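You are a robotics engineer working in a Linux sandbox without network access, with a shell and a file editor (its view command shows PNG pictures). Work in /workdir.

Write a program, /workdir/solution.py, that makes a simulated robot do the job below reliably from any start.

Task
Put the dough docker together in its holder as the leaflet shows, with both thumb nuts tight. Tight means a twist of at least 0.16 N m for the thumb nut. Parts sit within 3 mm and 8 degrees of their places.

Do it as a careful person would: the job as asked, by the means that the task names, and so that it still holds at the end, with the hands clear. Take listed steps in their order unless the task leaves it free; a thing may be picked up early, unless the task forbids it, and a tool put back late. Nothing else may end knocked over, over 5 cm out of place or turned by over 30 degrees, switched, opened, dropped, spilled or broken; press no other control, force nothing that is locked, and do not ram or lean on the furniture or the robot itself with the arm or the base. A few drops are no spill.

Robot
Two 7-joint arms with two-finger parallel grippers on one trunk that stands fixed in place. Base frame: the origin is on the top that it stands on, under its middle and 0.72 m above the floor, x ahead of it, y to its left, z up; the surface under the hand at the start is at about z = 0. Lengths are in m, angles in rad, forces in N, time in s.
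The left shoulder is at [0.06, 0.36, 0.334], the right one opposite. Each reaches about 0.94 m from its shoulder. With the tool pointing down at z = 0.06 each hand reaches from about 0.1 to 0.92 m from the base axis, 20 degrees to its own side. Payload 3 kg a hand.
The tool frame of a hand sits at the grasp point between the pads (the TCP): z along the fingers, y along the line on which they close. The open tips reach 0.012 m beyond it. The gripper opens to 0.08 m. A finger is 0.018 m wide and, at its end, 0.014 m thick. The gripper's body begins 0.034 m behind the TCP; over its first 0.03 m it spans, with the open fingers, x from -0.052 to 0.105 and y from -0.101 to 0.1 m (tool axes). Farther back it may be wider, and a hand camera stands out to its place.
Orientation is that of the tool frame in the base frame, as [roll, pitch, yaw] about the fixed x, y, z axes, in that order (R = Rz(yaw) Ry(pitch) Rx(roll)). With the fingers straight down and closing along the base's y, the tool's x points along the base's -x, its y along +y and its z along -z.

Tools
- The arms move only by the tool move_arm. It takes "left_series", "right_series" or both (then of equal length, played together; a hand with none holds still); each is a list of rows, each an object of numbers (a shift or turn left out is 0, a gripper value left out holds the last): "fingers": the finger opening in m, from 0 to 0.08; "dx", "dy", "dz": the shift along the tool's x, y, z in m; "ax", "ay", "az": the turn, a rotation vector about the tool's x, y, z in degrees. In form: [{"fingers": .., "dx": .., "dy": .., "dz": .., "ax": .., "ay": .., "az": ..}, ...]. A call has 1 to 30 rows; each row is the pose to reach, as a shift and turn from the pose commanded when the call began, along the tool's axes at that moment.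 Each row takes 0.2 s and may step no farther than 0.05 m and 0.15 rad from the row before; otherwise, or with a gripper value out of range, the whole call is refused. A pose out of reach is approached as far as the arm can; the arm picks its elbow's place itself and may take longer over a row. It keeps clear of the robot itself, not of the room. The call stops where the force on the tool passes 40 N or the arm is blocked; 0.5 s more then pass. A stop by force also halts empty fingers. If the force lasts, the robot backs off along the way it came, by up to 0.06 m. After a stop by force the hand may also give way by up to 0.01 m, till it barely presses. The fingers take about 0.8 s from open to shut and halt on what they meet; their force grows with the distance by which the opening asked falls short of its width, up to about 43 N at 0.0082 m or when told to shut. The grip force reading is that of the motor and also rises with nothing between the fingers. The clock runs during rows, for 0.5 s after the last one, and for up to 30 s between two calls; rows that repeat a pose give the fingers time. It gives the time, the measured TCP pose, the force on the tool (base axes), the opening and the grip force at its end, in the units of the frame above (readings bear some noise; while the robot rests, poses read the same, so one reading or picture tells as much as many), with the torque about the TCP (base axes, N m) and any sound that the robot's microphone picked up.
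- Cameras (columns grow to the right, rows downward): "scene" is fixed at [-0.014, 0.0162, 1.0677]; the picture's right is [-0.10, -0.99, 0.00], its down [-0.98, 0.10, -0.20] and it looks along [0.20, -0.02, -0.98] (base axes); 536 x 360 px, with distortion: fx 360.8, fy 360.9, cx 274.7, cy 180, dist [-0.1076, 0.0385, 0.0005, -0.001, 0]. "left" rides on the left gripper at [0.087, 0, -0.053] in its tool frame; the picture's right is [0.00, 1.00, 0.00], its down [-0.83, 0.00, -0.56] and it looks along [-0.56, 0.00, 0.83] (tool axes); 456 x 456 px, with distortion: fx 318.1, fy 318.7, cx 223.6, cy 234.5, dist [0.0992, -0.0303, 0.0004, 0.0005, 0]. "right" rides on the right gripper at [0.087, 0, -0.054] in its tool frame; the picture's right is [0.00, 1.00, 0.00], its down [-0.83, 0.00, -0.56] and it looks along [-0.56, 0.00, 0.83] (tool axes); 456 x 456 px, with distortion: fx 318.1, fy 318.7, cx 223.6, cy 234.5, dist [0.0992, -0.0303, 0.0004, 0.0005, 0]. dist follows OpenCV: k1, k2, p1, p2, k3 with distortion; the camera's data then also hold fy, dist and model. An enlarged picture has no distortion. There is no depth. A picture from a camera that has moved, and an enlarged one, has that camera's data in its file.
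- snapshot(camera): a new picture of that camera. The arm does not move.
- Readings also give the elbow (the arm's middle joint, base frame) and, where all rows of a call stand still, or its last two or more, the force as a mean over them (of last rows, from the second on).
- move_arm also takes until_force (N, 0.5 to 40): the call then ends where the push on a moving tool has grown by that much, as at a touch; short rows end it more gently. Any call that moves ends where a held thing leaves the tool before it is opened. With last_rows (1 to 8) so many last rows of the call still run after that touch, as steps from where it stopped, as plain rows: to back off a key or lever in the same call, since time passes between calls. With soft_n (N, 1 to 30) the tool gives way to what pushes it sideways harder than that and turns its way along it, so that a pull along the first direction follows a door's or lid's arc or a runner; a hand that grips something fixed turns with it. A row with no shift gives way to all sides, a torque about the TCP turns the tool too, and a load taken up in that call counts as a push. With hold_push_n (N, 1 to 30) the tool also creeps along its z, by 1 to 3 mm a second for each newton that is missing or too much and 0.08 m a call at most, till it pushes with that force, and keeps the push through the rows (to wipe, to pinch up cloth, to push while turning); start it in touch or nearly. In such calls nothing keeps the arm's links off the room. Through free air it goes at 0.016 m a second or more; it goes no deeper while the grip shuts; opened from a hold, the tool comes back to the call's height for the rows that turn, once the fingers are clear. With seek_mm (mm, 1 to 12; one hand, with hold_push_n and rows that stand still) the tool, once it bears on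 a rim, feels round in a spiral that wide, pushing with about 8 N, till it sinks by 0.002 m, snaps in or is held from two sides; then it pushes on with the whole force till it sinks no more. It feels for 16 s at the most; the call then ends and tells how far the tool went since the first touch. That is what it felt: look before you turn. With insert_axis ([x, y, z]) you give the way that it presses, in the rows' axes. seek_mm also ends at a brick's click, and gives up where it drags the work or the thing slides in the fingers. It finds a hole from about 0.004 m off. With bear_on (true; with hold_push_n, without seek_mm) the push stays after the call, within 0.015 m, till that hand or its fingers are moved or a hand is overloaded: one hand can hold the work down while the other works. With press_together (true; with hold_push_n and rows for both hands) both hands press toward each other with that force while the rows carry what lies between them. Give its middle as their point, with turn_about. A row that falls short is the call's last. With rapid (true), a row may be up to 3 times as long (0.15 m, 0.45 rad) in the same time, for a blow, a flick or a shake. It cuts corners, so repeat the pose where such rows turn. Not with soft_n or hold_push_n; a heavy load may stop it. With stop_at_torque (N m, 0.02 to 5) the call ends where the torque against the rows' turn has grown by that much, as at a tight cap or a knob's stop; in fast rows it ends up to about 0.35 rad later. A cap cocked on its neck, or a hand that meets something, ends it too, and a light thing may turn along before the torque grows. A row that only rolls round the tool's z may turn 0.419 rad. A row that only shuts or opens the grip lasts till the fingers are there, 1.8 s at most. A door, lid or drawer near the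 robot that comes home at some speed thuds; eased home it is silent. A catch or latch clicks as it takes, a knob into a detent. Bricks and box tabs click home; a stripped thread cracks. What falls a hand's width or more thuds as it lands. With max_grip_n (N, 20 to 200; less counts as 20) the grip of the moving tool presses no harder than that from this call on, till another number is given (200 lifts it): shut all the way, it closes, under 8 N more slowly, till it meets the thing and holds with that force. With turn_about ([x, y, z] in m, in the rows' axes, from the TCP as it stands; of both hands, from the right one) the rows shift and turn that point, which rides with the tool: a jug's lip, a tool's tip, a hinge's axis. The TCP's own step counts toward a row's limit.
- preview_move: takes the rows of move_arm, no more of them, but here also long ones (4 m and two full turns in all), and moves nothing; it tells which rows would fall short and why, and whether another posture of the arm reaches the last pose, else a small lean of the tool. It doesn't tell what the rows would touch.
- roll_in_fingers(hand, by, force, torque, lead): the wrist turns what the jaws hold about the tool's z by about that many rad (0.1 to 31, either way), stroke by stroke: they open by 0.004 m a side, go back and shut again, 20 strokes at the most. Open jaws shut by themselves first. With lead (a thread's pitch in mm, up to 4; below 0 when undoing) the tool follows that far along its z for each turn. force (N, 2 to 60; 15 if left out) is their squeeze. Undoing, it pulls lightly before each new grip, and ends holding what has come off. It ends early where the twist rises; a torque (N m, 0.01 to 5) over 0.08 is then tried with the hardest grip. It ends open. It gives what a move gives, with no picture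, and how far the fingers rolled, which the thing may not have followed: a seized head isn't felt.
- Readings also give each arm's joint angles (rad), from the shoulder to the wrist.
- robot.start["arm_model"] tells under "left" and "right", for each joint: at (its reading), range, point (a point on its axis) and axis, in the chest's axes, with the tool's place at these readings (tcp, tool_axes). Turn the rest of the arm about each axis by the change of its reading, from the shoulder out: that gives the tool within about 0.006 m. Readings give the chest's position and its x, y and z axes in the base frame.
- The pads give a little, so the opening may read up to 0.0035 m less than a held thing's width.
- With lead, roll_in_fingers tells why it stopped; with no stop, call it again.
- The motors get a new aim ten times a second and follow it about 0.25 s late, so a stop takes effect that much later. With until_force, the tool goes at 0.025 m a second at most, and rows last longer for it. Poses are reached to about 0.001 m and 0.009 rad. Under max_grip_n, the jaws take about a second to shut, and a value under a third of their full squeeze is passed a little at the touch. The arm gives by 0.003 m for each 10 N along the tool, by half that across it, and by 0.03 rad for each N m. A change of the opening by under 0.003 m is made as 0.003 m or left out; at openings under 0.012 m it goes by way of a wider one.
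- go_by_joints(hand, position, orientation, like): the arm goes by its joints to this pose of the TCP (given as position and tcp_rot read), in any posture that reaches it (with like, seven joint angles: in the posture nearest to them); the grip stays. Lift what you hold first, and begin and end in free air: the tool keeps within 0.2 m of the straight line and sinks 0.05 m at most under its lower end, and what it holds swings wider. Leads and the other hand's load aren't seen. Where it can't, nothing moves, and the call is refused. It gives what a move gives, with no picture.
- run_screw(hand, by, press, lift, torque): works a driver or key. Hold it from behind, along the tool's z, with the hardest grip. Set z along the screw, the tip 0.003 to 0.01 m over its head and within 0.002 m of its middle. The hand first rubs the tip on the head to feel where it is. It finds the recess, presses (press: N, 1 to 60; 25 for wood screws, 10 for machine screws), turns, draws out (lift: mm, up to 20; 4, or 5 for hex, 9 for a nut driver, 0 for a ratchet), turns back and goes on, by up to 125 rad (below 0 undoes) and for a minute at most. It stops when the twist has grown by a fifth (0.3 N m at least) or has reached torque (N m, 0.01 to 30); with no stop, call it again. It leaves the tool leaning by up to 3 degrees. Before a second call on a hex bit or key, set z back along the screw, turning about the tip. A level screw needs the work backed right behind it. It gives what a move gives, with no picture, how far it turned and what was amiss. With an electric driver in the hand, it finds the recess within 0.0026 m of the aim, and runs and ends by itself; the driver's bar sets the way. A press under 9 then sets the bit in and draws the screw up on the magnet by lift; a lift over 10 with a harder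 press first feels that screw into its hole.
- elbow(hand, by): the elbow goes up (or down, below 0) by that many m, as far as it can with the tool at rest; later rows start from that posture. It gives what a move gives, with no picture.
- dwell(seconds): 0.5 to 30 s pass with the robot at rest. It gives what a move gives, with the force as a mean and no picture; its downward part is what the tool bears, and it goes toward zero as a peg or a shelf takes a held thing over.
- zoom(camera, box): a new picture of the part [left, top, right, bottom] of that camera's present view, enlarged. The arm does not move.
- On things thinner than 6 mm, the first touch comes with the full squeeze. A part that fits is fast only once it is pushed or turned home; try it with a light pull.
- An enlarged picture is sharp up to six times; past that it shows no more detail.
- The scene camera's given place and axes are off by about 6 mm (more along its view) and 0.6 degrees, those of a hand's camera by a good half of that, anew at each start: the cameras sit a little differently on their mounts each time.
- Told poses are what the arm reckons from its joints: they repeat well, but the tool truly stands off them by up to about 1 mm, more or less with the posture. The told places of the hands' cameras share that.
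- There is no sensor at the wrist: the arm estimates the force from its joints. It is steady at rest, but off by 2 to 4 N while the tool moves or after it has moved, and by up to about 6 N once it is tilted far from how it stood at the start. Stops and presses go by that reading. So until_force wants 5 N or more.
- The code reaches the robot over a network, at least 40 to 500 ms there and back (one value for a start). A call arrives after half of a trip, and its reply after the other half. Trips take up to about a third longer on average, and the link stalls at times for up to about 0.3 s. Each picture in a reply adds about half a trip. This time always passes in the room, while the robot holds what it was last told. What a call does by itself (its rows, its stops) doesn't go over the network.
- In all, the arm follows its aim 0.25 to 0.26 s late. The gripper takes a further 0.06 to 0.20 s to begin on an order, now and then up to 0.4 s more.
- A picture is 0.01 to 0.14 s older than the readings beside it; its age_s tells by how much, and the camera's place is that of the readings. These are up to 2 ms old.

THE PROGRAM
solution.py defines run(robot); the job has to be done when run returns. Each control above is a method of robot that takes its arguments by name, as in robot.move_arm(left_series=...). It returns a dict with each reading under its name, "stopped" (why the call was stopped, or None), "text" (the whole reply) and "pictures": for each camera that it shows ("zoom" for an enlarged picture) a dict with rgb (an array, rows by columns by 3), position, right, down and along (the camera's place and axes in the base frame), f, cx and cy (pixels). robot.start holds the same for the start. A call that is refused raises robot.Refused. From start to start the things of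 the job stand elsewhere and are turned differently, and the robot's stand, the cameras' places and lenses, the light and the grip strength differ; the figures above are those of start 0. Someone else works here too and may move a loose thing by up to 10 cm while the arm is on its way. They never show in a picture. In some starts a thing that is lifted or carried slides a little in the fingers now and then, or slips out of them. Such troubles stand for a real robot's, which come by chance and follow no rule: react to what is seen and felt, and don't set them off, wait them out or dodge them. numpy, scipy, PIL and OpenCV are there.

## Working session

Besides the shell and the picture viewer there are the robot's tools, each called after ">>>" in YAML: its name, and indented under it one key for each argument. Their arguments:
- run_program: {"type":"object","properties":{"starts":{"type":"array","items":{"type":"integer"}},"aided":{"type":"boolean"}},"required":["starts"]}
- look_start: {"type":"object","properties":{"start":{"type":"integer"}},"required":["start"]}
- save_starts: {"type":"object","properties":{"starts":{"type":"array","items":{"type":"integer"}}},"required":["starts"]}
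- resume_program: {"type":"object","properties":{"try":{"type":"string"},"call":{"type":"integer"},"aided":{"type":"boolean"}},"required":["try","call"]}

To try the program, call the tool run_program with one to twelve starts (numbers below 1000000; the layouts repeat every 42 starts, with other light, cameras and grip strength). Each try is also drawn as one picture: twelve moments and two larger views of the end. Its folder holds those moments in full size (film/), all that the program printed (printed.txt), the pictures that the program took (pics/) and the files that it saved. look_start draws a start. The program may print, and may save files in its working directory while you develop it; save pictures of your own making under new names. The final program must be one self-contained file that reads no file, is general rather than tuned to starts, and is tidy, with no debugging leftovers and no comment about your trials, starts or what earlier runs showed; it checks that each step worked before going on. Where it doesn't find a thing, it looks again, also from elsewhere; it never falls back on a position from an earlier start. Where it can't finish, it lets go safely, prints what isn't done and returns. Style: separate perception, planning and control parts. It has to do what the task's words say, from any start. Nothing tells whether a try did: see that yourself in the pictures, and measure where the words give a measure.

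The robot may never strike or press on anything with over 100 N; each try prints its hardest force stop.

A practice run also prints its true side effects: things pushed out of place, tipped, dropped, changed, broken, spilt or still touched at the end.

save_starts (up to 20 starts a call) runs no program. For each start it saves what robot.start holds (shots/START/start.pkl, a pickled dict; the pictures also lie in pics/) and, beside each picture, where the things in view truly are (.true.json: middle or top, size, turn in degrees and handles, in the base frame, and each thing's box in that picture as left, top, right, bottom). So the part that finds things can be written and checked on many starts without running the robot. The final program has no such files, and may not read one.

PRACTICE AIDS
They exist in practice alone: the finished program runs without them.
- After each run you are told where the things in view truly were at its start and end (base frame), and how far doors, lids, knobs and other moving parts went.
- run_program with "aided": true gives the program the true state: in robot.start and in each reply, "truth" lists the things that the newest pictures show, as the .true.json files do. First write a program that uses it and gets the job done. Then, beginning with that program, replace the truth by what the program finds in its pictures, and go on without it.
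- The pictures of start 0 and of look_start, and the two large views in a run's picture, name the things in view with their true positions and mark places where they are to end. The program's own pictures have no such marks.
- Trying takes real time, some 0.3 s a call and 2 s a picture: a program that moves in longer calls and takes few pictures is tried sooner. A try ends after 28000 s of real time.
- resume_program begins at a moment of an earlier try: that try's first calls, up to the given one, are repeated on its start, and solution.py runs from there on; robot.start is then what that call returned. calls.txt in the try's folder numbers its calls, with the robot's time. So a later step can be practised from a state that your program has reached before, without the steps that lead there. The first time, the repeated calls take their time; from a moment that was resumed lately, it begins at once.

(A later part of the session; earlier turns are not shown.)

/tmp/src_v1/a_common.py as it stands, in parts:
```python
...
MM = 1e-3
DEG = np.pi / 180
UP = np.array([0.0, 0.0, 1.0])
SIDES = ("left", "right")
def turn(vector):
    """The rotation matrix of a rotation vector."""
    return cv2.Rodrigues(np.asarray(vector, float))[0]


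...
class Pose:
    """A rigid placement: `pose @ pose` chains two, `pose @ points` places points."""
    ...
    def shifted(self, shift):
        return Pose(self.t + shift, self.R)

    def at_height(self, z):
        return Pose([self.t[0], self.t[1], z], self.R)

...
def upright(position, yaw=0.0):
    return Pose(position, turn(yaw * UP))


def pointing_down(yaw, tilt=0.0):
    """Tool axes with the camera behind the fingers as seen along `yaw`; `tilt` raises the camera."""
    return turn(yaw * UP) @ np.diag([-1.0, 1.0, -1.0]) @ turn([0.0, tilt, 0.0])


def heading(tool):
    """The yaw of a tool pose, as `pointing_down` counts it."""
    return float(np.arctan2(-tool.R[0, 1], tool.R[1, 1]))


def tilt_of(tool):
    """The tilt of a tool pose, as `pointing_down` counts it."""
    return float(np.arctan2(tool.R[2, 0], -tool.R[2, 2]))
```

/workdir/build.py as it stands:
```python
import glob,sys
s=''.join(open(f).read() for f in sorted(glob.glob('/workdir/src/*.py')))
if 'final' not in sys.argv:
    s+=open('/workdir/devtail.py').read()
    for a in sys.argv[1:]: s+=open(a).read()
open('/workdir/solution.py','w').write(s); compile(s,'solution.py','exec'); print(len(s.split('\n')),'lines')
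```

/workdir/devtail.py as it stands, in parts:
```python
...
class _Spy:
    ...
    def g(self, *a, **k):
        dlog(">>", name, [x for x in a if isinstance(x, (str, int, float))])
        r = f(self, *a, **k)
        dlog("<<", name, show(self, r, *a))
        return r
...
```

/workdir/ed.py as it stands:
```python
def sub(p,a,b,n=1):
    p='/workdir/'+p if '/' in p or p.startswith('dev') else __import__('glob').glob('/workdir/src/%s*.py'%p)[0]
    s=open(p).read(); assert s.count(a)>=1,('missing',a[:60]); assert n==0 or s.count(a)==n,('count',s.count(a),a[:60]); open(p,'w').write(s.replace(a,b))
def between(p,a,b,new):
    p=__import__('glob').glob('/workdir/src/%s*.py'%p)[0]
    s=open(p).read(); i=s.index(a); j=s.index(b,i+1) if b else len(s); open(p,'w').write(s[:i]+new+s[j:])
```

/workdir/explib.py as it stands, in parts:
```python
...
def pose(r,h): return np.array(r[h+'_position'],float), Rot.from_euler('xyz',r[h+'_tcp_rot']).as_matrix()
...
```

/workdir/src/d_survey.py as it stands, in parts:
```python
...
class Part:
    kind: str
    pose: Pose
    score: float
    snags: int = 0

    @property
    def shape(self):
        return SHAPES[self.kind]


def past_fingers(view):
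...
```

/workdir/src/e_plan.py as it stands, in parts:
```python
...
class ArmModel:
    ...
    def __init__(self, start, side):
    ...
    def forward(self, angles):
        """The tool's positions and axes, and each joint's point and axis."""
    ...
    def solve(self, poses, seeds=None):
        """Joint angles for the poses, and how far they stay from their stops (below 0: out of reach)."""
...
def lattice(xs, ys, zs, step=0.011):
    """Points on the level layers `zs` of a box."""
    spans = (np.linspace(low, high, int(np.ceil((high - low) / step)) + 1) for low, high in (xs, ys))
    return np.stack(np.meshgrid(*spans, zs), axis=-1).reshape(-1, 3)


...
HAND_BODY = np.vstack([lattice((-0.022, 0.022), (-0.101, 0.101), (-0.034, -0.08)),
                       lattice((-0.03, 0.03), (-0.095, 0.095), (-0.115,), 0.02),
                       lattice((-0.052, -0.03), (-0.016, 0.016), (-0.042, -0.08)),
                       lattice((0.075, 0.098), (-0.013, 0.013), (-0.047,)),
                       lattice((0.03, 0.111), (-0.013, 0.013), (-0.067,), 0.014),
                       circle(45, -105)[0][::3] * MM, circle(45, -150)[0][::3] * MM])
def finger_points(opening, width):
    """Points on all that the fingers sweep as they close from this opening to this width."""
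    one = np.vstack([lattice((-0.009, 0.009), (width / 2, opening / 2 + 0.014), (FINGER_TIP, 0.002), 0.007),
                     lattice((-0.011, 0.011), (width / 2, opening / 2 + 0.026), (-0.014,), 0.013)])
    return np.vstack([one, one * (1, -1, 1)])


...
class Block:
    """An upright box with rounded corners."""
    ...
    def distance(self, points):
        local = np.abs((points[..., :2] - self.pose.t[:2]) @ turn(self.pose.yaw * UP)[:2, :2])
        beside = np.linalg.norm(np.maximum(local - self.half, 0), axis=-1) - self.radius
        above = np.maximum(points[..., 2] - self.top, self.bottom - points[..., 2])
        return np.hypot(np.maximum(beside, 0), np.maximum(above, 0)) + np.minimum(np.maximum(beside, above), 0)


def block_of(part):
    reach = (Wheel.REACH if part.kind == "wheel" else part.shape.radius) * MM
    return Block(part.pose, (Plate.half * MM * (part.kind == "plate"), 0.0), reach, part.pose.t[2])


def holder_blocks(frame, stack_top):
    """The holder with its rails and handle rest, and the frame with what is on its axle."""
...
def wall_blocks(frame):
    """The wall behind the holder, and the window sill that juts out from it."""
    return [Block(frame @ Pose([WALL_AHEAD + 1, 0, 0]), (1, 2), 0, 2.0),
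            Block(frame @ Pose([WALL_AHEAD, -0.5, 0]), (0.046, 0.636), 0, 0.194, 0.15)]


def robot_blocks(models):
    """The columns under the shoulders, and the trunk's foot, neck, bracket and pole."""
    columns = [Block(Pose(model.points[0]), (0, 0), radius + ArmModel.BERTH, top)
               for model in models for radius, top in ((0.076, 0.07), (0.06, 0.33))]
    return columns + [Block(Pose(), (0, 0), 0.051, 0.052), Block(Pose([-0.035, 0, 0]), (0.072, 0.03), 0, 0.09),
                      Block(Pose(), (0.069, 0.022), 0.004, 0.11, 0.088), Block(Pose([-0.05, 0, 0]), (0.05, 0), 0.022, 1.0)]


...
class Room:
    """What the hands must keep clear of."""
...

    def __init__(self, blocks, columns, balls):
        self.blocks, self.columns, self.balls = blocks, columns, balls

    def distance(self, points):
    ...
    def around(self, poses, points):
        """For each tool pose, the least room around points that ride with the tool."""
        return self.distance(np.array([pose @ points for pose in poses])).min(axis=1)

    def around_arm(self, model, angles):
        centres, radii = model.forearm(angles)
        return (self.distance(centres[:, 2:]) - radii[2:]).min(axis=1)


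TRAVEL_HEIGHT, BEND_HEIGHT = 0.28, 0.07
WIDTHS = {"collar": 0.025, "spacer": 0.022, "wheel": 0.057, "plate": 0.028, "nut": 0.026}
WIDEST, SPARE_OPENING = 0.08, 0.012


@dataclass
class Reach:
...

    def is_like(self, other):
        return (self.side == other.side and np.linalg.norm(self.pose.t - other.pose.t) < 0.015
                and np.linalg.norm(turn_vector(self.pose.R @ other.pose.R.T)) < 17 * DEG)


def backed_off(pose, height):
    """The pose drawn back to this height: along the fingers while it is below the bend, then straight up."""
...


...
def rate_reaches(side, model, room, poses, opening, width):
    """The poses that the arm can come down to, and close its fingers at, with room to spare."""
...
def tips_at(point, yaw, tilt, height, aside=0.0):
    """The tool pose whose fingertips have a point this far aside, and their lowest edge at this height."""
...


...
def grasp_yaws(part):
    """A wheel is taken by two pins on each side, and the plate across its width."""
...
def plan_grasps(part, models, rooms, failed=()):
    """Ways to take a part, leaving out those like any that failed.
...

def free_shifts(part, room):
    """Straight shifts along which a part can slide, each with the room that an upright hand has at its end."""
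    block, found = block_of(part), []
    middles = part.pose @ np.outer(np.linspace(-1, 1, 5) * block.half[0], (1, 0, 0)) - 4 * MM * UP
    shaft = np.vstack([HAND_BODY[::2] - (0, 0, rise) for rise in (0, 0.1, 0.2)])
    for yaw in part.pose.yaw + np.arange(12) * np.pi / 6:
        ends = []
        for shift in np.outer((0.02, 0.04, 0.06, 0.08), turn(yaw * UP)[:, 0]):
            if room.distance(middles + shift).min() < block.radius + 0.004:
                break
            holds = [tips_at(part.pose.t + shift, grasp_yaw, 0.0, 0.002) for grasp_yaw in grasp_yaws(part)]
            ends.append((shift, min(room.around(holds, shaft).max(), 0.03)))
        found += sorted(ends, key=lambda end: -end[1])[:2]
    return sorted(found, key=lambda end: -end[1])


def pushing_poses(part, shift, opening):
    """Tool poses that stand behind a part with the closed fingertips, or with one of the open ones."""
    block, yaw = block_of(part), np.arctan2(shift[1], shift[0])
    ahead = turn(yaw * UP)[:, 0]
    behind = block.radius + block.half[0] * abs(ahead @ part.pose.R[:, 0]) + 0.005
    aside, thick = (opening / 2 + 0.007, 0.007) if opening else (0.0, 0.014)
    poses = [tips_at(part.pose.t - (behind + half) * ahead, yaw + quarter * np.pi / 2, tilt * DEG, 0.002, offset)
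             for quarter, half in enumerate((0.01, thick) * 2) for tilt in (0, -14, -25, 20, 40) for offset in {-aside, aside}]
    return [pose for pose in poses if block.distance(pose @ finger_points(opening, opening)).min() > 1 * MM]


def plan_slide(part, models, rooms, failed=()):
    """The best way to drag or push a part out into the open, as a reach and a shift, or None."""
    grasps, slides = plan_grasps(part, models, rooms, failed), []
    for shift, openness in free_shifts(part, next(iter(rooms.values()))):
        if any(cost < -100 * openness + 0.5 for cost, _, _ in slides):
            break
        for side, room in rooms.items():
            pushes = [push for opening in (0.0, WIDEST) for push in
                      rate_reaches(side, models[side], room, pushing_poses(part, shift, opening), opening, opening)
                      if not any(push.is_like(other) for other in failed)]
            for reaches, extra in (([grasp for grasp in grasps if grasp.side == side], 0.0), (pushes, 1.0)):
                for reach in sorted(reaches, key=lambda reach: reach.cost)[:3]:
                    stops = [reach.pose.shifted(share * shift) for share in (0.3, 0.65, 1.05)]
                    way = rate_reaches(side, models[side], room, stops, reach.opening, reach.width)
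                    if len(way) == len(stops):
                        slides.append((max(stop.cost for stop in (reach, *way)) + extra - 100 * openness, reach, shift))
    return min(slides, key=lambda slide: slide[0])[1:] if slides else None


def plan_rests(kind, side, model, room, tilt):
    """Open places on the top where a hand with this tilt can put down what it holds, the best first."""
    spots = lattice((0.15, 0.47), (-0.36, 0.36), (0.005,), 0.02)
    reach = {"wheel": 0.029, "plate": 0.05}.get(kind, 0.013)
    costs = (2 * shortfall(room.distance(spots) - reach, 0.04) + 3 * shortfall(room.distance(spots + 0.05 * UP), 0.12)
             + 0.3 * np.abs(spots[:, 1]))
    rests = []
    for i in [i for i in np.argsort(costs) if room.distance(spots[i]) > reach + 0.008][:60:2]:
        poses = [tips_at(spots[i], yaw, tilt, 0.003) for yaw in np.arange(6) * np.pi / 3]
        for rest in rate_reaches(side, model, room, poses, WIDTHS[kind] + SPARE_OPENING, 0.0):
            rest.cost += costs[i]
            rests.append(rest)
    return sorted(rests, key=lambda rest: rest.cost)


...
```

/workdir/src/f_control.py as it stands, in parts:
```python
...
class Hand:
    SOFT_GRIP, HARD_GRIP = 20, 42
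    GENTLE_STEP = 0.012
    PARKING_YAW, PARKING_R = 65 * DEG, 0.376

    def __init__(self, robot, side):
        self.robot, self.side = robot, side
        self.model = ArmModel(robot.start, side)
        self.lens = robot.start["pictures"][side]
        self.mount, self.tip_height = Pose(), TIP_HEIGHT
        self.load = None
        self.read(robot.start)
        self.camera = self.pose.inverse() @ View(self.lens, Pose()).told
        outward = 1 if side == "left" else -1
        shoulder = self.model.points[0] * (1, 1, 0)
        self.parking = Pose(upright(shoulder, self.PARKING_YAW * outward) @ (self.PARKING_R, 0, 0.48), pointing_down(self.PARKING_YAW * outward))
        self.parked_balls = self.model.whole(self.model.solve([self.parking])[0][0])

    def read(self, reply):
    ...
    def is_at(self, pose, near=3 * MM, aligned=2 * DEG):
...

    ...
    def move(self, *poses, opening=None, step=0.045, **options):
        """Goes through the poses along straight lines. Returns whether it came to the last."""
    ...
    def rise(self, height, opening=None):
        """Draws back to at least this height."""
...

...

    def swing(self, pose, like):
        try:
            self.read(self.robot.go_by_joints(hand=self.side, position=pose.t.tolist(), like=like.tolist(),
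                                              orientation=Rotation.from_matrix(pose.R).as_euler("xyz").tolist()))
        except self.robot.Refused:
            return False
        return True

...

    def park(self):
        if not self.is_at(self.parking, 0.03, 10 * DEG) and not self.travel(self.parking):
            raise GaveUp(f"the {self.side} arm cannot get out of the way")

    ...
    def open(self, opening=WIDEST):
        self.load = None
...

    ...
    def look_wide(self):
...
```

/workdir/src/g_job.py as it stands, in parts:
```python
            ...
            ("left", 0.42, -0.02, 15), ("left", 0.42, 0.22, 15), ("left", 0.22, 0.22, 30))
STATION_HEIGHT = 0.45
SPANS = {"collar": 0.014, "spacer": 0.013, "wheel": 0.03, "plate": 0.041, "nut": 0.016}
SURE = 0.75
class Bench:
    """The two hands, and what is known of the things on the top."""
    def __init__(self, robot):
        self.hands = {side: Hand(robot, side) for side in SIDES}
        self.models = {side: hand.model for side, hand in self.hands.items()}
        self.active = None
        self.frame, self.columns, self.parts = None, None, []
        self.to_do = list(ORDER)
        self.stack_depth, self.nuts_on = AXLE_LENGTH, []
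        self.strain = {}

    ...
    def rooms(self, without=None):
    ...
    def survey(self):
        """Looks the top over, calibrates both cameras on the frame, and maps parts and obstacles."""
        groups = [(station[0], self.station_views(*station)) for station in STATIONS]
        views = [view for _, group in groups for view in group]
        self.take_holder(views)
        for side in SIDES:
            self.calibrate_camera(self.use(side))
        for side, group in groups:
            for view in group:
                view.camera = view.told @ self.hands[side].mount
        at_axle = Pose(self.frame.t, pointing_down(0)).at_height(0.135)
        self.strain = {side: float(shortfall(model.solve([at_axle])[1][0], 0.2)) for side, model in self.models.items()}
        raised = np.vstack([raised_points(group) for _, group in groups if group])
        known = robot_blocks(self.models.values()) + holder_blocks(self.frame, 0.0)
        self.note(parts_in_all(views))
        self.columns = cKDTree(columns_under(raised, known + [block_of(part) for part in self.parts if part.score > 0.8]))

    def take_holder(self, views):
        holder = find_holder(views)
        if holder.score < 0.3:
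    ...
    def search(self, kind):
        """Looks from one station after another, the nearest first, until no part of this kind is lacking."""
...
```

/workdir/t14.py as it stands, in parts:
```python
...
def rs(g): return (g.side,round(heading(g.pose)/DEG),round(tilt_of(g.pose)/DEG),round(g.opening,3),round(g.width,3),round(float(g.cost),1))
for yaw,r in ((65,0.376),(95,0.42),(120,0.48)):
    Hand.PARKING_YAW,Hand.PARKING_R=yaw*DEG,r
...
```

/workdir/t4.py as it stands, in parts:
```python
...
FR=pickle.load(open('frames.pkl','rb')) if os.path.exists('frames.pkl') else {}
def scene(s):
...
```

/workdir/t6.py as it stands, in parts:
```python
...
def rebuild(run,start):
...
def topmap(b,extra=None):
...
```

```bash
cd /workdir && cat > t15.py <<'E'
from t6 import *
Hand.PARKING_YAW,Hand.PARKING_R=120*DEG,0.48
b=rebuild('019_start21',21); b.parts=[p for p in b.parts if p.score>0.6]
cv2.imwrite('view/m.png',topmap(b)[100:900,300:1100])
part=min(b.parts,key=lambda p:np.linalg.norm(p.pose.t[:2]-(0.389,-0.066)))
room=b.rooms(part)['right']
F=free_shifts(part,room); print([(s.round(3)[:2].tolist(),round(float(o),3)) for s,o in F])
for ang in (180,210,240,270):
  shift=0.04*turn(ang*DEG*UP)[:,0]
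  for o in (0.0,0.08):
    P=pushing_poses(part,shift,o)
    f=room.around(P,finger_points(o,o)); bd=np.min([room.around([backed_off(p,p.t[2]+r) for p in P],HAND_BODY) for r in (0,0.025,0.06,0.11,0.18)],axis=0)
    for i in np.argsort(-np.minimum(f,bd))[:2]: print(ang,o,(P[i].t*1e3).round(),round(heading(P[i])/DEG),round(tilt_of(P[i])/DEG),round(f[i]*1e3),round(bd[i]*1e3))
E
python3 t15.py
```

```text
[([-0.04, -0.069], 0.03), ([-0.069, -0.04], 0.026), ([-0.03, -0.052], 0.019), ([-0.08, 0.0], 0.018), ([-0.06, 0.0], 0.014), ([-0.052, -0.03], 0.013), ([-0.0, -0.08], 0.006), ([-0.0, -0.06], 0.006), ([-0.017, 0.01], 0.002), ([0.017, 0.01], 0.0), ([0.02, -0.035], -0.0), ([-0.01, 0.017], -0.001), ([0.02, -0.0], -0.001), ([0.01, 0.017], -0.001), ([0.01, -0.017], -0.001), ([0.017, -0.01], -0.002), ([-0.035, 0.02], -0.002), ([0.0, 0.02], -0.002)]
180 0.0 [419. -73.  17.] 90 -25 -2 -2
180 0.0 [419. -70.  16.] 90 -14 -2 -2
180 0.08 [ 409. -113.   17.] 180 40 5 5
180 0.08 [ 411. -113.   16.] 0 -14 7 5
210 0.0 [415. -51.  14.] 120 0 3 0
210 0.0 [417. -55.  16.] 120 -14 1 -2
210 0.08 [368. -78.  14.] 120 0 3 0
210 0.08 [431. -96.  16.] 30 -14 -2 -2
240 0.0 [399. -48.  17.] -120 40 9 -2
240 0.0 [398. -50.  17.] 60 -25 7 -2
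240 0.08 [379. -89.  16.] -30 20 14 -1
240 0.08 [380. -89.  16.] 150 -14 14 -2
270 0.0 [389. -44.  16.] 90 -14 13 -2
270 0.0 [389. -46.  17.] -90 40 11 -2
270 0.08 [342. -46.  17.] -90 40 0 -2
270 0.08 [436. -47.  17.] 90 -25 0 -2
```

View /workdir/view/m.png

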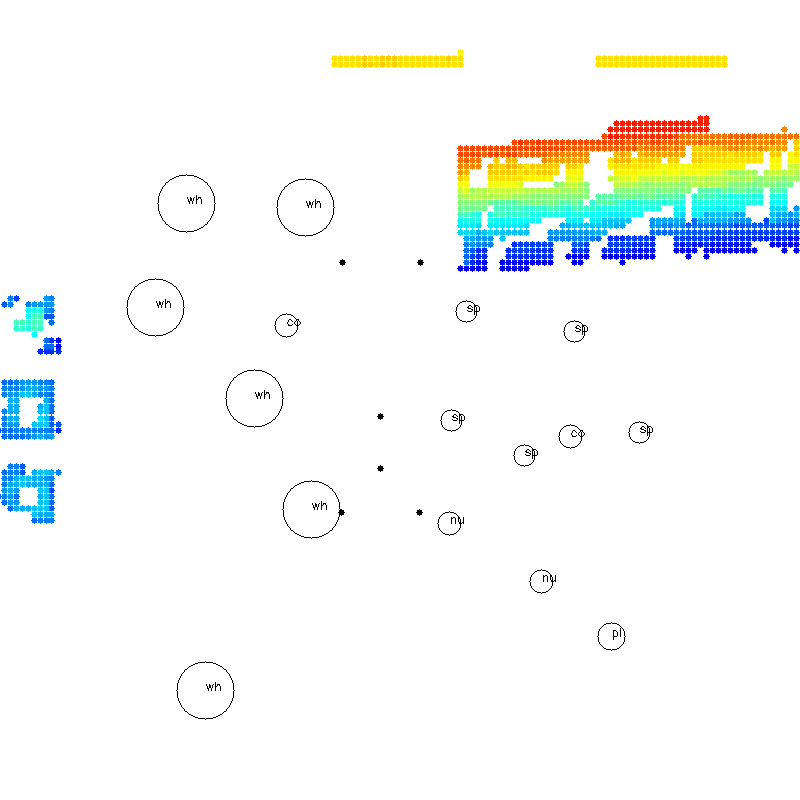

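```bash
cd /workdir && cat >> t15.py <<'E'
shift=np.array([-0.06,0,0]); P=pushing_poses(part,shift,0.08)
for side in SIDES:
    room=b.rooms(part)[side]
    R=rate_reaches(side,b.models[side],room,P,0.08,0.08); print(side,len(R))
    for p in P:
        if abs(heading(p))<0.1 and abs(tilt_of(p)+14*DEG)<0.01 and p.t[1]<-0.1:
            for sh in (0,0.3,0.65,1.05):
                q=p.shifted(sh*shift)
                print(sh,room.around([q],finger_points(.08,.08)).round(3),[room.around([backed_off(q,q.t[2]+r)],np.vstack([HAND_BODY,finger_points(.08,.08)]))[0].round(3).item() for r in (0,0.025,0.06,0.11,0.18,0.26)],b.models[side].solve([q])[1],room.around_arm(b.models[side],b.models[side].solve([q])[0]))
E
python3 t15.py | tail -10
```

```text
left 1
0 [0.007] [0.005, 0.005, 0.013, 0.055, 0.093, 0.12] [0.64806895] [0.01995396]
0.3 [0.007] [0.005, 0.005, 0.017, 0.055, 0.089, 0.12] [0.63612169] [0.01276928]
0.65 [-0.004] [-0.004, 0.005, 0.017, 0.047, 0.076, 0.12] [0.62236745] [0.00738427]
1.05 [0.] [0.0, 0.016, 0.017, 0.03, 0.067, 0.12] [0.6069396] [0.00611402]
right 1
0 [0.007] [0.005, 0.005, 0.013, 0.055, 0.093, 0.12] [0.29699444] [0.05]
0.3 [0.007] [0.005, 0.005, 0.017, 0.055, 0.089, 0.12] [0.25627628] [0.05]
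0.65 [-0.004] [-0.004, 0.005, 0.017, 0.047, 0.076, 0.12] [0.21091406] [0.05]
1.05 [0.] [0.0, 0.016, 0.017, 0.03, 0.067, 0.12] [0.16216448] [0.05]
```

```bash
cd /workdir && python3 - <<'E'
from ed import *
between('e','def free_shifts','def pushing_poses','''def free_shifts(part, room, ahead):
    """Shifts by which a part can slide this way, each with the room that an upright hand has at its end."""
    block, found = block_of(part), []
    middles = part.pose @ np.outer(np.linspace(-1, 1, 5) * block.half[0], (1, 0, 0)) - 4 * MM * UP
    shaft = np.vstack([HAND_BODY[::2] - (0, 0, rise) for rise in (0, 0.1, 0.2)])
    for shift in np.outer((0.02, 0.04, 0.06, 0.08), ahead):
        end = part.pose.t + shift
        if room.distance(middles + shift).min() < block.radius + 0.004 or end[0] < min(part.pose.t[0], 0.08):
            break
        holds = [tips_at(end, yaw, 0.0, 0.002) for yaw in grasp_yaws(part)]
        found.append((shift, min(room.around(holds, shaft).max(), 0.03)))
    return found


''')
sub('e','''def pushing_poses(part, shift, opening):
    """Tool poses that stand behind a part with the closed fingertips, or with one of the open ones."""
    block, yaw = block_of(part), np.arctan2(shift[1], shift[0])
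    ahead = turn(yaw * UP)[:, 0]
''','''def pushing_poses(part, yaw, opening):
    """Tool poses that stand behind a part with the closed fingertips, or with one of the open ones."""
    block, ahead = block_of(part), turn(yaw * UP)[:, 0]
''')
between('e','def plan_slide','def plan_rests','''def plan_slide(part, models, rooms, failed=()):
    """The best way to drag or push a part out into the open, as a reach and a shift, or None."""
    def best_two(reaches):
        return sorted((reach for reach in reaches if not any(map(reach.is_like, failed))), key=lambda reach: reach.cost)[:2]

    grasps, slides = plan_grasps(part, models, rooms, failed), []
    for yaw in part.pose.yaw + np.arange(12) * np.pi / 6:
        ends = free_shifts(part, rooms[SIDES[0]], turn(yaw * UP)[:, 0])
        for side, room in rooms.items() if ends else ():
            pushes = [push for opening in (0.0, WIDEST)
                      for push in rate_reaches(side, models[side], room, pushing_poses(part, yaw, opening), opening, opening)]
            for reach in best_two(grasp for grasp in grasps if grasp.side == side) + best_two(pushes):
                stops = [reach.pose.shifted(1.08 * shift) for shift, _ in ends]
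                way, cost = rate_reaches(side, models[side], room, stops, reach.opening, reach.width), reach.cost
                for stop, wanted, (shift, openness) in zip(way, stops, ends):
                    if stop.pose is not wanted:
                        break
                    cost = max(cost, stop.cost)
                    slides.append((cost + (not reach.closes) - 150 * openness, reach, shift))
    return min(slides, key=lambda slide: slide[0])[1:] if slides else None


''')
sub('e','''    def is_like(self, other):''','''    @property
    def closes(self):
        return self.width < self.opening

    def is_like(self, other):''')
sub('f','''    PARKING_YAW, PARKING_R = 65 * DEG, 0.376''','''    PARKING_YAW, PARKING_R = 120 * DEG, 0.48''')
E
sed -i 's/for yaw,r in ((65,0.376),(95,0.42),(120,0.48))/for yaw,r in ((120,0.48),)/' t14.py; python3 t14.py
python3 - <<'E'
import re
for run in ('019_start0','018_start0','019_start6','019_start21','019_start1','019_start7','019_start4','019_start5','019_start8','019_start34','019_start20'):
    try: L=open('/workdir/runs/%s/dev.log'%run).read().split('\n')
    except: continue
    W=[(i,float(re.search(r' w([\d.]+) ',l).group(1)),l) for i,l in enumerate(L) if re.search(r' w([\d.]+) ',l)]
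    for (i,a,la),(j,b,lb) in zip(W,W[1:]):
        if 15<a<60 and b<3: print(run,'\n  ',la[:75],'\n  ',lb[:75],lb[lb.find(']',lb.find(' q '))+1:][:200])
E
```

```text
120 0.48
   6 wheel [0.178 0.305] 6 ('right', 140, -25, 0.069, 0.057, 3.2) 0.5s slide (('right', 140, -25, 0.069, 0.057, 3.2), array([0.08 , 0.007, 0.   ])) 3.2s
   6 wheel [0.174 0.212] 5 ('right', 89, 0, 0.069, 0.057, 0.2) 0.2s 
   21 spacer [ 0.389 -0.066] 0 [] 2.1s slide (('right', 0, -14, 0.08, 0.08, 1.6), array([-0.02,  0.  ,  0.  ])) 12.2s
   21 wheel [0.01  0.195] 3 ('left', -160, 44, 0.069, 0.057, 2.3) 1.2s slide (('left', -160, 44, 0.069, 0.057, 2.3), array([ 0.002, -0.02 ,  0.   ])) 5.6s
   21 plate [ 0.064 -0.211] 2 ('right', 89, 44, 0.08, 0.028, 4.8) 4.1s 
   34 spacer [ 0.151 -0.288] 9 ('left', -135, -25, 0.034, 0.022, 2.8) 4.0s 
```

```bash
cd /workdir && cat > t15.py <<'E'
from t6 import *
b=rebuild('019_start21',21); b.parts=[p for p in b.parts if p.score>0.6]
def why(part,side,tilts,o=None):
    room=b.rooms(part)[side]; m=b.models[side]; w=WIDTHS[part.kind]; o=o or w+0.012
    for t in tilts:
        P=[tips_at(part.pose.t,y,t*DEG,0.0015) for y in grasp_yaws(part)]
        f=room.around(P,finger_points(o,w)); bd=np.min([room.around([backed_off(p,p.t[2]+r) for p in P],HAND_BODY) for r in (0,0.025,0.06,0.11,0.18,0.26)],axis=0)
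        a,mg=m.solve(P); arm=room.around_arm(m,a); a2,mg2=m.solve([backed_off(p,0.28) for p in P],a); arm2=room.around_arm(m,a2)
        for i in np.flatnonzero((f>0)&(bd>0)): print(side,t,round(heading(P[i])/DEG),'f',round(f[i]*1e3),'b',round(bd[i]*1e3),'m',mg[i].round(2),mg2[i].round(2),'arm',round(arm[i]*1e3),round(arm2[i]*1e3),a[i].round(1))
part=min(b.parts,key=lambda p:np.linalg.norm(p.pose.t[:2]-(0.01,0.195)))
why(part,'right',(0,14,-25,30,44))
why(part,'left',(14,-25,30,44))
E
python3 t15.py
```

```text
right 14 -130 f 53 b 1 m 0.62 0.61 arm -77 -16 [ 2.   0.6 -0.3  2.3 -0.2  0.1 -2.1]
right -25 50 f 55 b 32 m 0.31 0.4 arm -54 -43 [ 2.3  0.7 -0.6  2.3 -0.1 -0.   1.2]
right -25 80 f 67 b 3 m 0.29 0.46 arm -54 -50 [ 2.   0.7 -0.2  2.4  0.1 -0.3  0.3]
right -25 110 f 44 b 14 m 0.3 0.46 arm -29 -52 [ 1.4  0.7  0.2  2.4 -0.1 -0.3 -0.3]
right 30 -130 f 52 b 22 m 0.23 0.39 arm -71 -50 [ 2.5  0.8 -0.7  2.3  0.1 -0.1 -2. ]
right 30 -100 f 64 b 22 m 0.17 0.41 arm -64 -49 [ 2.   0.7 -0.3  2.4  0.1 -0.4 -2.8]
right 30 -70 f 41 b 21 m 0.17 -1.0 arm -14 -36 [ 1.4  0.7  0.2  2.4 -0.3 -0.4 -3.3]
right 44 -160 f 32 b 23 m 0.46 0.52 arm -90 -55 [ 2.2  0.7 -0.4  2.1 -1.   0.6 -0.7]
right 44 -40 f 25 b 1 m 0.8 0.5 arm -34 19 [1.5 0.6 0.1 2.2 1.8 0.5 0.5]
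left 14 50 f 45 b 0 m -1.0 -1.0 arm 50 50 [-0.3 -1.7 -0.9  3.   0.   2.8 -3.6]
left 14 -160 f 27 b 2 m -1.0 -1.0 arm 3 50 [ 1.8  0.2 -0.1  3.  -1.5  0.2  0.4]
left 14 -130 f 53 b 6 m -1.0 -1.0 arm 16 50 [ 1.7  0.2 -0.1  3.  -1.1  0.1  0.4]
left 14 -100 f 64 b 0 m -1.0 -1.0 arm -6 50 [ 2.   0.1  0.   3.   0.6  0.1 -0.3]
left 14 -70 f 41 b 17 m -1.0 -1.0 arm 34 50 [ 2.   0.2  0.1  3.   1.3  0.2 -0.4]
left -25 20 f 34 b 13 m -1.0 -1.0 arm -11 50 [ 2.9  0.4 -0.9  3.   0.3  0.2  2.1]
left -25 50 f 55 b 32 m -1.0 0.1 arm 12 25 [ 1.9  0.2 -0.   3.  -0.5  0.4 -3.1]
left -25 80 f 67 b 3 m -1.0 0.11 arm -10 -1 [ 1.9  0.2  0.   3.   0.1  0.4 -3.2]
left -25 110 f 44 b 14 m -1.0 0.07 arm 5 20 [ 1.8  0.2  0.   3.   0.7  0.4 -3.2]
left 30 -160 f 32 b 14 m -1.0 0.08 arm 22 50 [ 2.   0.2 -0.   3.  -0.9  0.5  0.1]
left 30 -130 f 52 b 22 m -1.0 0.15 arm 19 10 [ 1.9  0.2 -0.   3.  -0.4  0.5  0. ]
left 30 -100 f 64 b 25 m -1.0 0.17 arm -3 -20 [ 1.8  0.2  0.   3.   0.1  0.5 -0. ]
left 30 -70 f 41 b 29 m -1.0 0.12 arm 11 9 [ 1.8  0.2  0.   3.   0.6  0.5 -0.1]
left 44 -160 f 32 b 25 m 0.08 0.23 arm 50 50 [ 2.2  0.3 -0.   2.9 -0.7  0.7  0. ]
left 44 -40 f 25 b 1 m 0.04 0.16 arm 1 48 [ 1.5  0.3 -0.   2.9  0.9  0.7 -0.1]
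```

```bash
cd /workdir && python3 - <<'E'
from ed import *
sub('e','''        found.append((shift, min(room.around(holds, shaft).max(), 0.03)))
''','''        found.append((shift, min(room.around(holds, shaft).max(), 0.03) - 0.5 * max(0.0, 0.16 - end[0])))
''')
E
cat > t5.py <<'E'
from t4 import *
FR[12]=np.array([0.28,0.07]); FR[33]=FR[34]=np.array([0.28,-0.03])
import sys,collections; C=collections.Counter(); t0=time.time()
class R: pass
def rs(g): return (g.side,round(heading(g.pose)/DEG),round(tilt_of(g.pose)/DEG),round(g.opening,3),round(g.width,3),round(float(g.cost),1))
for s in (eval(sys.argv[1]) if len(sys.argv)>1 else range(42)):
    st,T,models,parts,frame=scene(s); A=frame.t; pts=[]
    rb=R(); rb.start=st; hands={h:Hand(rb,h) for h in SIDES}
    for dx,h in ((0.0,0.09),(0.075,0.09),(0.145,0.126)):
        pts.append(lattice((A[0]+dx-0.024,A[0]+dx+0.024),(A[1]+0.326,A[1]+0.374),np.arange(0,h,0.006),0.006))
    leaf=[t for t in T if 'docker leaflet' in t['name']]
    if leaf:
        L=upright(leaf[0]['centre'][:2]+[0],(leaf[0]['yaw']+90)*DEG)
        for z in np.arange(0,0.24,0.006): pts.append(L@lattice((-0.089+z*0.62,-0.08+z*0.62),(-0.21,0.21),(z,),0.006))
    tree=cKDTree(np.vstack(pts))
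    for p in parts:
        top=dict(nut=0.17,plate=0.144,collar=0.135,spacer=0.08,wheel=0.06)[p.kind]
        blocks=robot_blocks(models.values())+wall_blocks(frame)+holder_blocks(frame,top)+[block_of(o) for o in parts if o is not p]
        rooms={h:Room(blocks,tree,hands[o].parked_balls) for h,o in (SIDES,SIDES[::-1])}
        keep=p.pose
        for it in range(6):
            G=sorted(plan_grasps(p,models,rooms),key=lambda g:g.cost)
            C[round(tilt_of(G[0].pose)/DEG) if G else None]+=it==0
            need=not G or (p.kind=='wheel' and abs(tilt_of(G[0].pose))>0.27)
            if need or it or G[0].cost>2.8:
                print('   '*(it>0),s,p.kind,np.round(p.pose.t[:2],3),np.round(p.pose.t[:2]-A[:2],3),G and rs(G[0]),end=' ')
                S=need and plan_slide(p,models,rooms)
                print('slide',S and (rs(S[0]),S[1][:2].round(3)) if need else '',flush=True)
            if not need or not S: break
            p.pose=p.pose.shifted(S[1])
        p.pose=keep
print([(k,v) for k,v in C.items() if not isinstance(k,tuple)], time.time()-t0)
E
export OMP_NUM_THREADS=1 OPENBLAS_NUM_THREADS=1; (python3 t5.py "range(0,42,2)" > o1.txt 2>&1 &) ; timeout 570 python3 t5.py "range(1,42,2)" > o2.txt 2>&1; cat o1.txt o2.txt
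```

```text
 0 wheel [0.136 0.244] [-0.094  0.224] ('right', -46, 44, 0.069, 0.057, 1.6) slide (('right', 89, -14, 0.08, 0.08, 1.5), array([ 0.06 , -0.001]))
    0 wheel [0.196 0.243] [-0.034  0.223] ('left', -106, 44, 0.08, 0.057, 3.0) slide (('right', -1, 20, 0.08, 0.08, 1.4), array([-0.  , -0.02]))
    0 wheel [0.196 0.223] [-0.034  0.203] ('right', 104, 0, 0.069, 0.057, 0.2) slide 
 0 wheel [0.243 0.29 ] [0.013 0.27 ] ('left', -67, 44, 0.069, 0.057, 1.9) slide (('left', -67, 44, 0.069, 0.057, 1.9), array([ 0.025, -0.032]))
    0 wheel [0.268 0.258] [0.038 0.238] ('right', 83, 0, 0.069, 0.057, 0.3) slide 
 4 wheel [0.454 0.053] [0.174 0.083] ('left', -78, -18, 0.069, 0.057, 1.1) slide (('left', -78, -18, 0.069, 0.057, 1.1), array([0.002, 0.04 ]))
    4 wheel [0.456 0.093] [0.176 0.123] ('left', 42, 0, 0.069, 0.057, 0.1) slide 
 4 wheel [0.354 0.247] [0.074 0.277] ('left', -78, 44, 0.069, 0.057, 1.3) slide (('left', -78, 44, 0.069, 0.057, 1.3), array([-0.002, -0.04 ]))
    4 wheel [0.352 0.207] [0.072 0.237] ('right', 72, 0, 0.069, 0.057, 0.3) slide 
 6 wheel [0.179 0.306] [-0.101  0.236] ('right', 140, -25, 0.069, 0.057, 3.1) slide (('right', 140, -25, 0.069, 0.057, 3.1), array([0.06 , 0.005]))
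    6 wheel [0.239 0.311] [-0.041  0.241] ('left', -40, 44, 0.069, 0.057, 2.0) slide (('right', 110, -10, 0.069, 0.057, 2.2), array([ 0.003, -0.04 ]))
    6 wheel [0.242 0.271] [-0.038  0.201] ('right', 110, 0, 0.069, 0.057, 0.3) slide 
 8 wheel [0.162 0.232] [-0.118  0.262] ('right', 110, -18, 0.069, 0.057, 1.3) slide (('right', 110, -18, 0.069, 0.057, 1.3), array([ 0.003, -0.04 ]))
    8 wheel [0.165 0.192] [-0.115  0.222] ('right', 80, 0, 0.069, 0.057, 0.1) slide 
 10 wheel [0.62  0.005] [0.34  0.035] ('left', -29, -18, 0.069, 0.057, 1.3) slide (('left', -29, -18, 0.069, 0.057, 1.3), array([-0.038, -0.011]))
    10 wheel [ 0.582 -0.006] [0.302 0.024] ('right', -29, 0, 0.069, 0.057, 0.2) slide 
 10 wheel [0.148 0.236] [-0.132  0.266] ('right', 113, -18, 0.069, 0.057, 1.3) slide (('right', 113, -18, 0.069, 0.057, 1.3), array([ 0.025, -0.032]))
    10 wheel [0.173 0.204] [-0.107  0.234] ('right', 83, 0, 0.069, 0.057, 0.2) slide 
 12 wheel [0.235 0.315] [-0.045  0.245] ('left', -73, 44, 0.08, 0.057, 2.6) slide (('left', -73, 44, 0.08, 0.057, 2.6), array([ 0.001, -0.02 ]))
    12 wheel [0.236 0.295] [-0.044  0.225] ('right', 107, -10, 0.069, 0.057, 1.8) slide 
 16 wheel [ 0.084 -0.06 ] [-0.146  0.02 ] ('left', 10, 30, 0.08, 0.057, 2.9) slide (('right', 175, -25, 0.08, 0.08, 1.4), array([-0.002, -0.02 ]))
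    16 wheel [ 0.082 -0.08 ] [-0.148  0.   ] ('left', -20, 30, 0.08, 0.057, 2.5) slide (('left', -35, 40, 0.08, 0.08, 0.6), array([ 0.049, -0.034]))
    16 wheel [ 0.131 -0.114] [-0.099 -0.034] ('left', -20, 14, 0.069, 0.057, 1.5) slide 
 16 wheel [0.085 0.17 ] [-0.145  0.25 ] ('right', -37, 30, 0.069, 0.057, 1.2) slide (('right', -37, 30, 0.069, 0.057, 1.2), array([ 0.056, -0.022]))
    16 wheel [0.141 0.148] [-0.089  0.228] ('right', -7, 0, 0.069, 0.057, 0.1) slide 
 16 wheel [0.578 0.05 ] [0.348 0.13 ] ('left', -14, -18, 0.069, 0.057, 1.1) slide (('left', 1, -14, 0.08, 0.08, 0.1), array([-0.001,  0.08 ]))
    16 wheel [0.577 0.13 ] [0.347 0.21 ] ('left', -14, 0, 0.069, 0.057, 0.0) slide 
 20 spacer [ 0.014 -0.189] [-0.216 -0.109] ('right', 60, 44, 0.08, 0.022, 3.1) slide 
 20 plate [ 0.339 -0.173] [ 0.109 -0.093] [] slide (('left', 90, -25, 0.08, 0.08, 0.2), array([-0.  , -0.04]))
    20 plate [ 0.339 -0.213] [ 0.109 -0.133] ('left', 0, 0, 0.08, 0.028, 1.5) slide 
 28 wheel [0.171 0.25 ] [-0.109  0.28 ] ('right', 172, -18, 0.069, 0.057, 2.1) slide (('right', 172, -18, 0.069, 0.057, 2.1), array([ 0.007, -0.06 ]))
    28 wheel [0.178 0.19 ] [-0.102  0.22 ] ('right', -8, 0, 0.069, 0.057, 0.0) slide 
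 30 wheel [ 0.087 -0.118] [-0.193 -0.088] ('left', -14, 30, 0.069, 0.057, 1.1) slide (('left', -14, 30, 0.069, 0.057, 1.1), array([ 0.07 , -0.039]))
    30 wheel [ 0.157 -0.157] [-0.123 -0.127] ('left', -14, 14, 0.069, 0.057, 0.5) slide 
 32 wheel [ 0.36  -0.061] [0.08  0.069] ('left', -102, -18, 0.069, 0.057, 1.3) slide (('left', -102, -18, 0.069, 0.057, 1.3), array([0.018, 0.036]))
    32 wheel [ 0.378 -0.025] [0.098 0.105] ('left', -102, 0, 0.069, 0.057, 0.1) slide 
 32 wheel [0.647 0.022] [0.367 0.152] ('left', -26, -18, 0.069, 0.057, 1.3) slide (('left', 19, -25, 0.08, 0.08, 0.3), array([-0.02 ,  0.057]))
    32 wheel [0.627 0.079] [0.347 0.209] ('left', -26, 0, 0.069, 0.057, 0.2) slide 
 1 collar [0.221 0.101] [-0.059  0.031] ('right', -15, -18, 0.037, 0.025, 4.2) slide 
 1 wheel [0.142 0.252] [-0.138  0.182] ('right', -32, 44, 0.08, 0.057, 2.4) slide (('right', 103, -25, 0.0, 0.0, 1.3), array([0.039, 0.009]))
    1 wheel [0.181 0.261] [-0.099  0.191] ('right', -2, 30, 0.069, 0.057, 1.7) slide (('right', 148, -10, 0.069, 0.057, 1.8), array([-0.018, -0.057]))
    1 wheel [0.163 0.204] [-0.117  0.134] ('right', 118, 0, 0.069, 0.057, 0.2) slide 
 1 wheel [0.248 0.33 ] [-0.032  0.26 ] ('left', -55, 44, 0.069, 0.057, 2.1) slide (('left', -55, 44, 0.069, 0.057, 2.1), array([ 0.021, -0.056]))
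    1 wheel [0.269 0.274] [-0.011  0.204] ('right', 95, 0, 0.069, 0.057, 0.3) slide 
 3 wheel [0.108 0.035] [-0.122  0.015] ('right', -151, -18, 0.069, 0.057, 1.6) slide (('right', -151, -18, 0.069, 0.057, 1.6), array([0.019, 0.005]))
    3 wheel [0.127 0.04 ] [-0.103  0.02 ] ('right', -151, -10, 0.069, 0.057, 1.2) slide 
 3 wheel [0.065 0.2  ] [-0.165  0.18 ] ('right', -42, 30, 0.069, 0.057, 2.3) slide (('right', -42, 30, 0.069, 0.057, 2.3), array([0.06 , 0.003]))
    3 wheel [0.125 0.203] [-0.105  0.183] ('right', 108, 0, 0.069, 0.057, 1.3) slide 
 3 wheel [0.605 0.164] [0.375 0.144] ('left', -18, -25, 0.069, 0.057, 1.2) slide (('left', -18, -25, 0.069, 0.057, 1.2), array([-0.027,  0.053]))
    3 wheel [0.578 0.217] [0.348 0.197] ('left', -18, 0, 0.069, 0.057, 0.0) slide 
 9 wheel [0.104 0.207] [-0.126  0.187] ('right', -34, 44, 0.069, 0.057, 1.6) slide (('left', -34, 44, 0.069, 0.057, 2.5), array([0.079, 0.015]))
    9 wheel [0.183 0.222] [-0.047  0.202] ('right', 116, 0, 0.069, 0.057, 0.2) slide 
 11 wheel [0.653 0.068] [0.373 0.098] ('left', 6, -25, 0.069, 0.057, 1.3) slide (('left', 6, -25, 0.069, 0.057, 1.3), array([-0.059,  0.009]))
    11 wheel [0.594 0.077] [0.314 0.107] ('left', 6, 0, 0.069, 0.057, 0.1) slide 
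 15 wheel [ 0.173 -0.263] [-0.107 -0.133] ('left', -107, -18, 0.069, 0.057, 1.6) slide (('left', -107, -18, 0.069, 0.057, 1.6), array([0.002, 0.06 ]))
    15 wheel [ 0.175 -0.203] [-0.105 -0.073] ('left', 13, 0, 0.069, 0.057, 0.5) slide 
 17 wheel [0.065 0.165] [-0.215  0.095] ('right', -22, 44, 0.069, 0.057, 1.3) slide (('right', -22, 30, 0.069, 0.057, 1.6), array([ 0.079, -0.01 ]))
    17 wheel [0.144 0.155] [-0.136  0.085] ('right', 68, 0, 0.069, 0.057, 0.1) slide 
 21 wheel [0.011 0.195] [-0.219  0.175] ('left', -160, 44, 0.069, 0.057, 2.3) slide (('left', -160, 44, 0.069, 0.057, 2.3), array([ 0.036, -0.017]))
    21 wheel [0.047 0.178] [-0.183  0.158] ('right', 140, -25, 0.08, 0.057, 2.4) slide (('left', -40, 44, 0.08, 0.057, 3.1), array([0.08 , 0.007]))
    21 wheel [0.127 0.185] [-0.103  0.165] ('right', 80, 0, 0.069, 0.057, 0.8) slide 
 21 plate [ 0.064 -0.211] [-0.166 -0.231] ('right', 89, 44, 0.08, 0.028, 3.4) slide 
 25 wheel [0.361 0.331] [0.081 0.261] ('left', -77, 44, 0.069, 0.057, 1.3) slide (('left', -77, 44, 0.069, 0.057, 1.3), array([-0.021, -0.034]))
    25 wheel [0.34  0.297] [0.06  0.227] ('right', 73, 0, 0.069, 0.057, 0.4) slide 
 31 wheel [0.256 0.239] [-0.024  0.269] ('right', 48, -25, 0.069, 0.057, 1.3) slide (('right', 48, -25, 0.069, 0.057, 1.3), array([-0.018, -0.036]))
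    31 wheel [0.238 0.203] [-0.042  0.233] ('right', 48, 0, 0.069, 0.057, 0.1) slide 
 35 wheel [ 0.117 -0.021] [-0.163  0.009] ('right', 40, 30, 0.069, 0.057, 1.7) slide (('right', 40, 14, 0.069, 0.057, 1.7), array([ 0.04 , -0.003]))
    35 wheel [ 0.157 -0.024] [-0.123  0.006] ('right', 40, 14, 0.069, 0.057, 0.6) slide 
 41 wheel [0.144 0.245] [-0.136  0.175] ('right', 103, -18, 0.069, 0.057, 2.5) slide (('right', 103, -18, 0.069, 0.057, 2.5), array([ 0.019, -0.035]))
    41 wheel [0.163 0.21 ] [-0.117  0.14 ] ('right', 103, 0, 0.069, 0.057, 0.2) slide 
[(-18, 6), (44, 15), (30, 6), (0, 232), (14, 55), (-10, 6), (-25, 9)] 314.5159978866577
```

```bash
cd /workdir && python3 - <<'E'
from ed import *
# ---- planning: room along a swing
sub('e','''        return (self.distance(centres[:, 2:]) - radii[2:]).min(axis=1)
''','''        return (self.distance(centres[:, 2:]) - radii[2:]).min(axis=1)

    def around_swing(self, model, start, stop):
        """The least room around the forearm and the hand while the joints turn evenly between two postures."""
        postures = np.linspace(start, stop, 20)
        poses = [Pose(t, R) for t, R in zip(*model.forward(postures)[:2])]
        hand = np.vstack([HAND_BODY[::3], finger_points(WIDEST, 0.0)[::3]])
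        return min(self.around_arm(model, postures).min(), self.around(poses, hand).min())
''')
sub('e','''    def __init__(self, blocks, columns, balls):
        self.blocks, self.columns, self.balls = blocks, columns, balls
''','''    def __init__(self, blocks, columns, balls=((), ())):
        self.blocks, self.columns, self.balls = blocks, columns, balls
''')
sub('e','''def plan_rests(''','''def plan_swing(model, room, here, angles, there, like):
    """The ends of a swing and the posture at its far end; ends near the wall are drawn back until there is room."""
    swings = []
    for back in (0.0, 0.04, 0.08, 0.12, 0.17):
        start, stop = (pose.shifted(np.clip(pose.t[0] - 0.38, 0, back) * np.array([-1, 0, 0.25])) for pose in (here, there))
        postures = model.solve([start, stop], np.array([angles, like]))[0] if back else (angles, like)
        swings.append((room.around_swing(model, *postures), start, stop, postures[1]))
        if swings[-1][0] > 0.025:
            break
    return max(swings, key=lambda swing: swing[0])[1:]


def plan_rests(''')
between('f','    def swing(self, pose, like):','    def park(self):','''    def swing(self, pose, like, halvings=2):
        """Goes to a pose by the joints, in stages if the robot will not do it in one. Returns whether nothing stopped it."""
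        try:
            self.read(self.robot.go_by_joints(hand=self.side, position=pose.t.tolist(), like=like.tolist(),
                                              orientation=Rotation.from_matrix(pose.R).as_euler("xyz").tolist()))
            return not self.stopped
        except self.robot.Refused:
            if not halvings:
                return self.move(pose)
        posture = (self.angles + like) / 2
        t, R = (found[0] for found in self.model.forward(posture[None])[:2])
        midway = Pose(t, R).at_height(max(t[2], TRAVEL_HEIGHT))
        return self.swing(midway, posture, halvings - 1) and self.swing(pose, like, halvings - 1)

    def travel(self, pose, like=None):
        """Goes high over the top to a pose. Returns whether it is there."""
        self.rise(TRAVEL_HEIGHT)
        if self.pose.t[2] < TRAVEL_HEIGHT - 0.04:
            away = (self.pose.t - self.model.points[0]) * (1, 1, 0)
            if not self.move(self.pose.shifted(0.04 * away / np.linalg.norm(away)).at_height(TRAVEL_HEIGHT), step=self.GENTLE_STEP):
                return False
        like = self.model.solve([pose])[0][0] if like is None else like
        start, stop, like = plan_swing(self.model, self.room, self.pose, self.angles, pose, like)
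        if not self.is_at(start):
            self.move(start, step=0.03)
        if self.swing(stop, like) and not self.is_at(pose, 0.01):
            self.move(pose, step=0.02)
        return self.is_at(pose, 0.01, 5 * DEG)

''')
sub('f','''    def __init__(self, robot, side):
        self.robot, self.side = robot, side
''','''    def __init__(self, robot, side, room):
        self.robot, self.side, self.room = robot, side, room
''')
sub('f','''        outward = 1 if side == "left" else -1
        shoulder = self.model.points[0] * (1, 1, 0)
        self.parking = Pose(upright(shoulder, self.PARKING_YAW * outward) @ (self.PARKING_R, 0, 0.48), pointing_down(self.PARKING_YAW * outward))
''','''        aside = upright(self.model.points[0] * (1, 1, 0), self.PARKING_YAW * (1 if side == "left" else -1))
        self.parking = aside @ Pose((0.48, 0, 0.48), pointing_down(0))
''')
sub('f','''    PARKING_YAW, PARKING_R = 120 * DEG, 0.48''','''    PARKING_YAW = 120 * DEG''')
sub('f','''        if not self.is_at(self.parking, 0.03, 10 * DEG) and not self.travel(self.parking):
            raise''','''        if not (self.is_at(self.parking, 0.03, 10 * DEG) or any(self.travel(self.parking) for _ in range(3))):
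            raise''')
sub('g','''        self.hands = {side: Hand(robot, side) for side in SIDES}
''','''        self.frame, self.columns, self.parts = None, cKDTree([-UP]), []
        unseen = Room([Block(Pose([UNSEEN_BEYOND + 1, 0, 0]), (1, 2), 0, 2.0)], self.columns)
        self.hands = {side: Hand(robot, side, unseen) for side in SIDES}
''')
sub('g','''        self.frame, self.columns, self.parts = None, None, []
''','')
sub('g','''STATION_HEIGHT = 0.45
''','''STATION_HEIGHT, UNSEEN_BEYOND = 0.45, 0.65
''')
sub('g','''        known = robot_blocks(self.models.values()) + holder_blocks(self.frame, 0.0)
''','''        known = robot_blocks(self.models.values()) + wall_blocks(self.frame) + holder_blocks(self.frame, 0.0)
''')
sub('g','''[block_of(part) for part in self.parts if part.score > 0.8]))
''','''[block_of(part) for part in self.parts if part.score > 0.8]))
        for hand in self.hands.values():
            hand.room = Room(wall_blocks(self.frame), self.columns)
''')
E
sed -i 's/hands={h:Hand(rb,h) for h in SIDES}/hands={h:Hand(rb,h,None) for h in SIDES}/' t5.py
cat > hook_look.py <<'E'

def run(robot):
    robot = _Spy(robot); b = Bench(robot)
    for side, s in (("left", 1), ("right", -1)):
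        h = b.hands[side]; sh = upright(h.model.points[0] * (1, 1, 0), 65 * DEG * s)
        h.travel(sh @ Pose((0.376, 0, 0.48), pointing_down(0)))
        for yaw in (65, 100, 140):
            h.move(Pose(h.pose.t, pointing_down(yaw * DEG * s, -25 * DEG))); h.look_wide()
E
python3 build.py hook_look.py
```

```text
1909 lines
```

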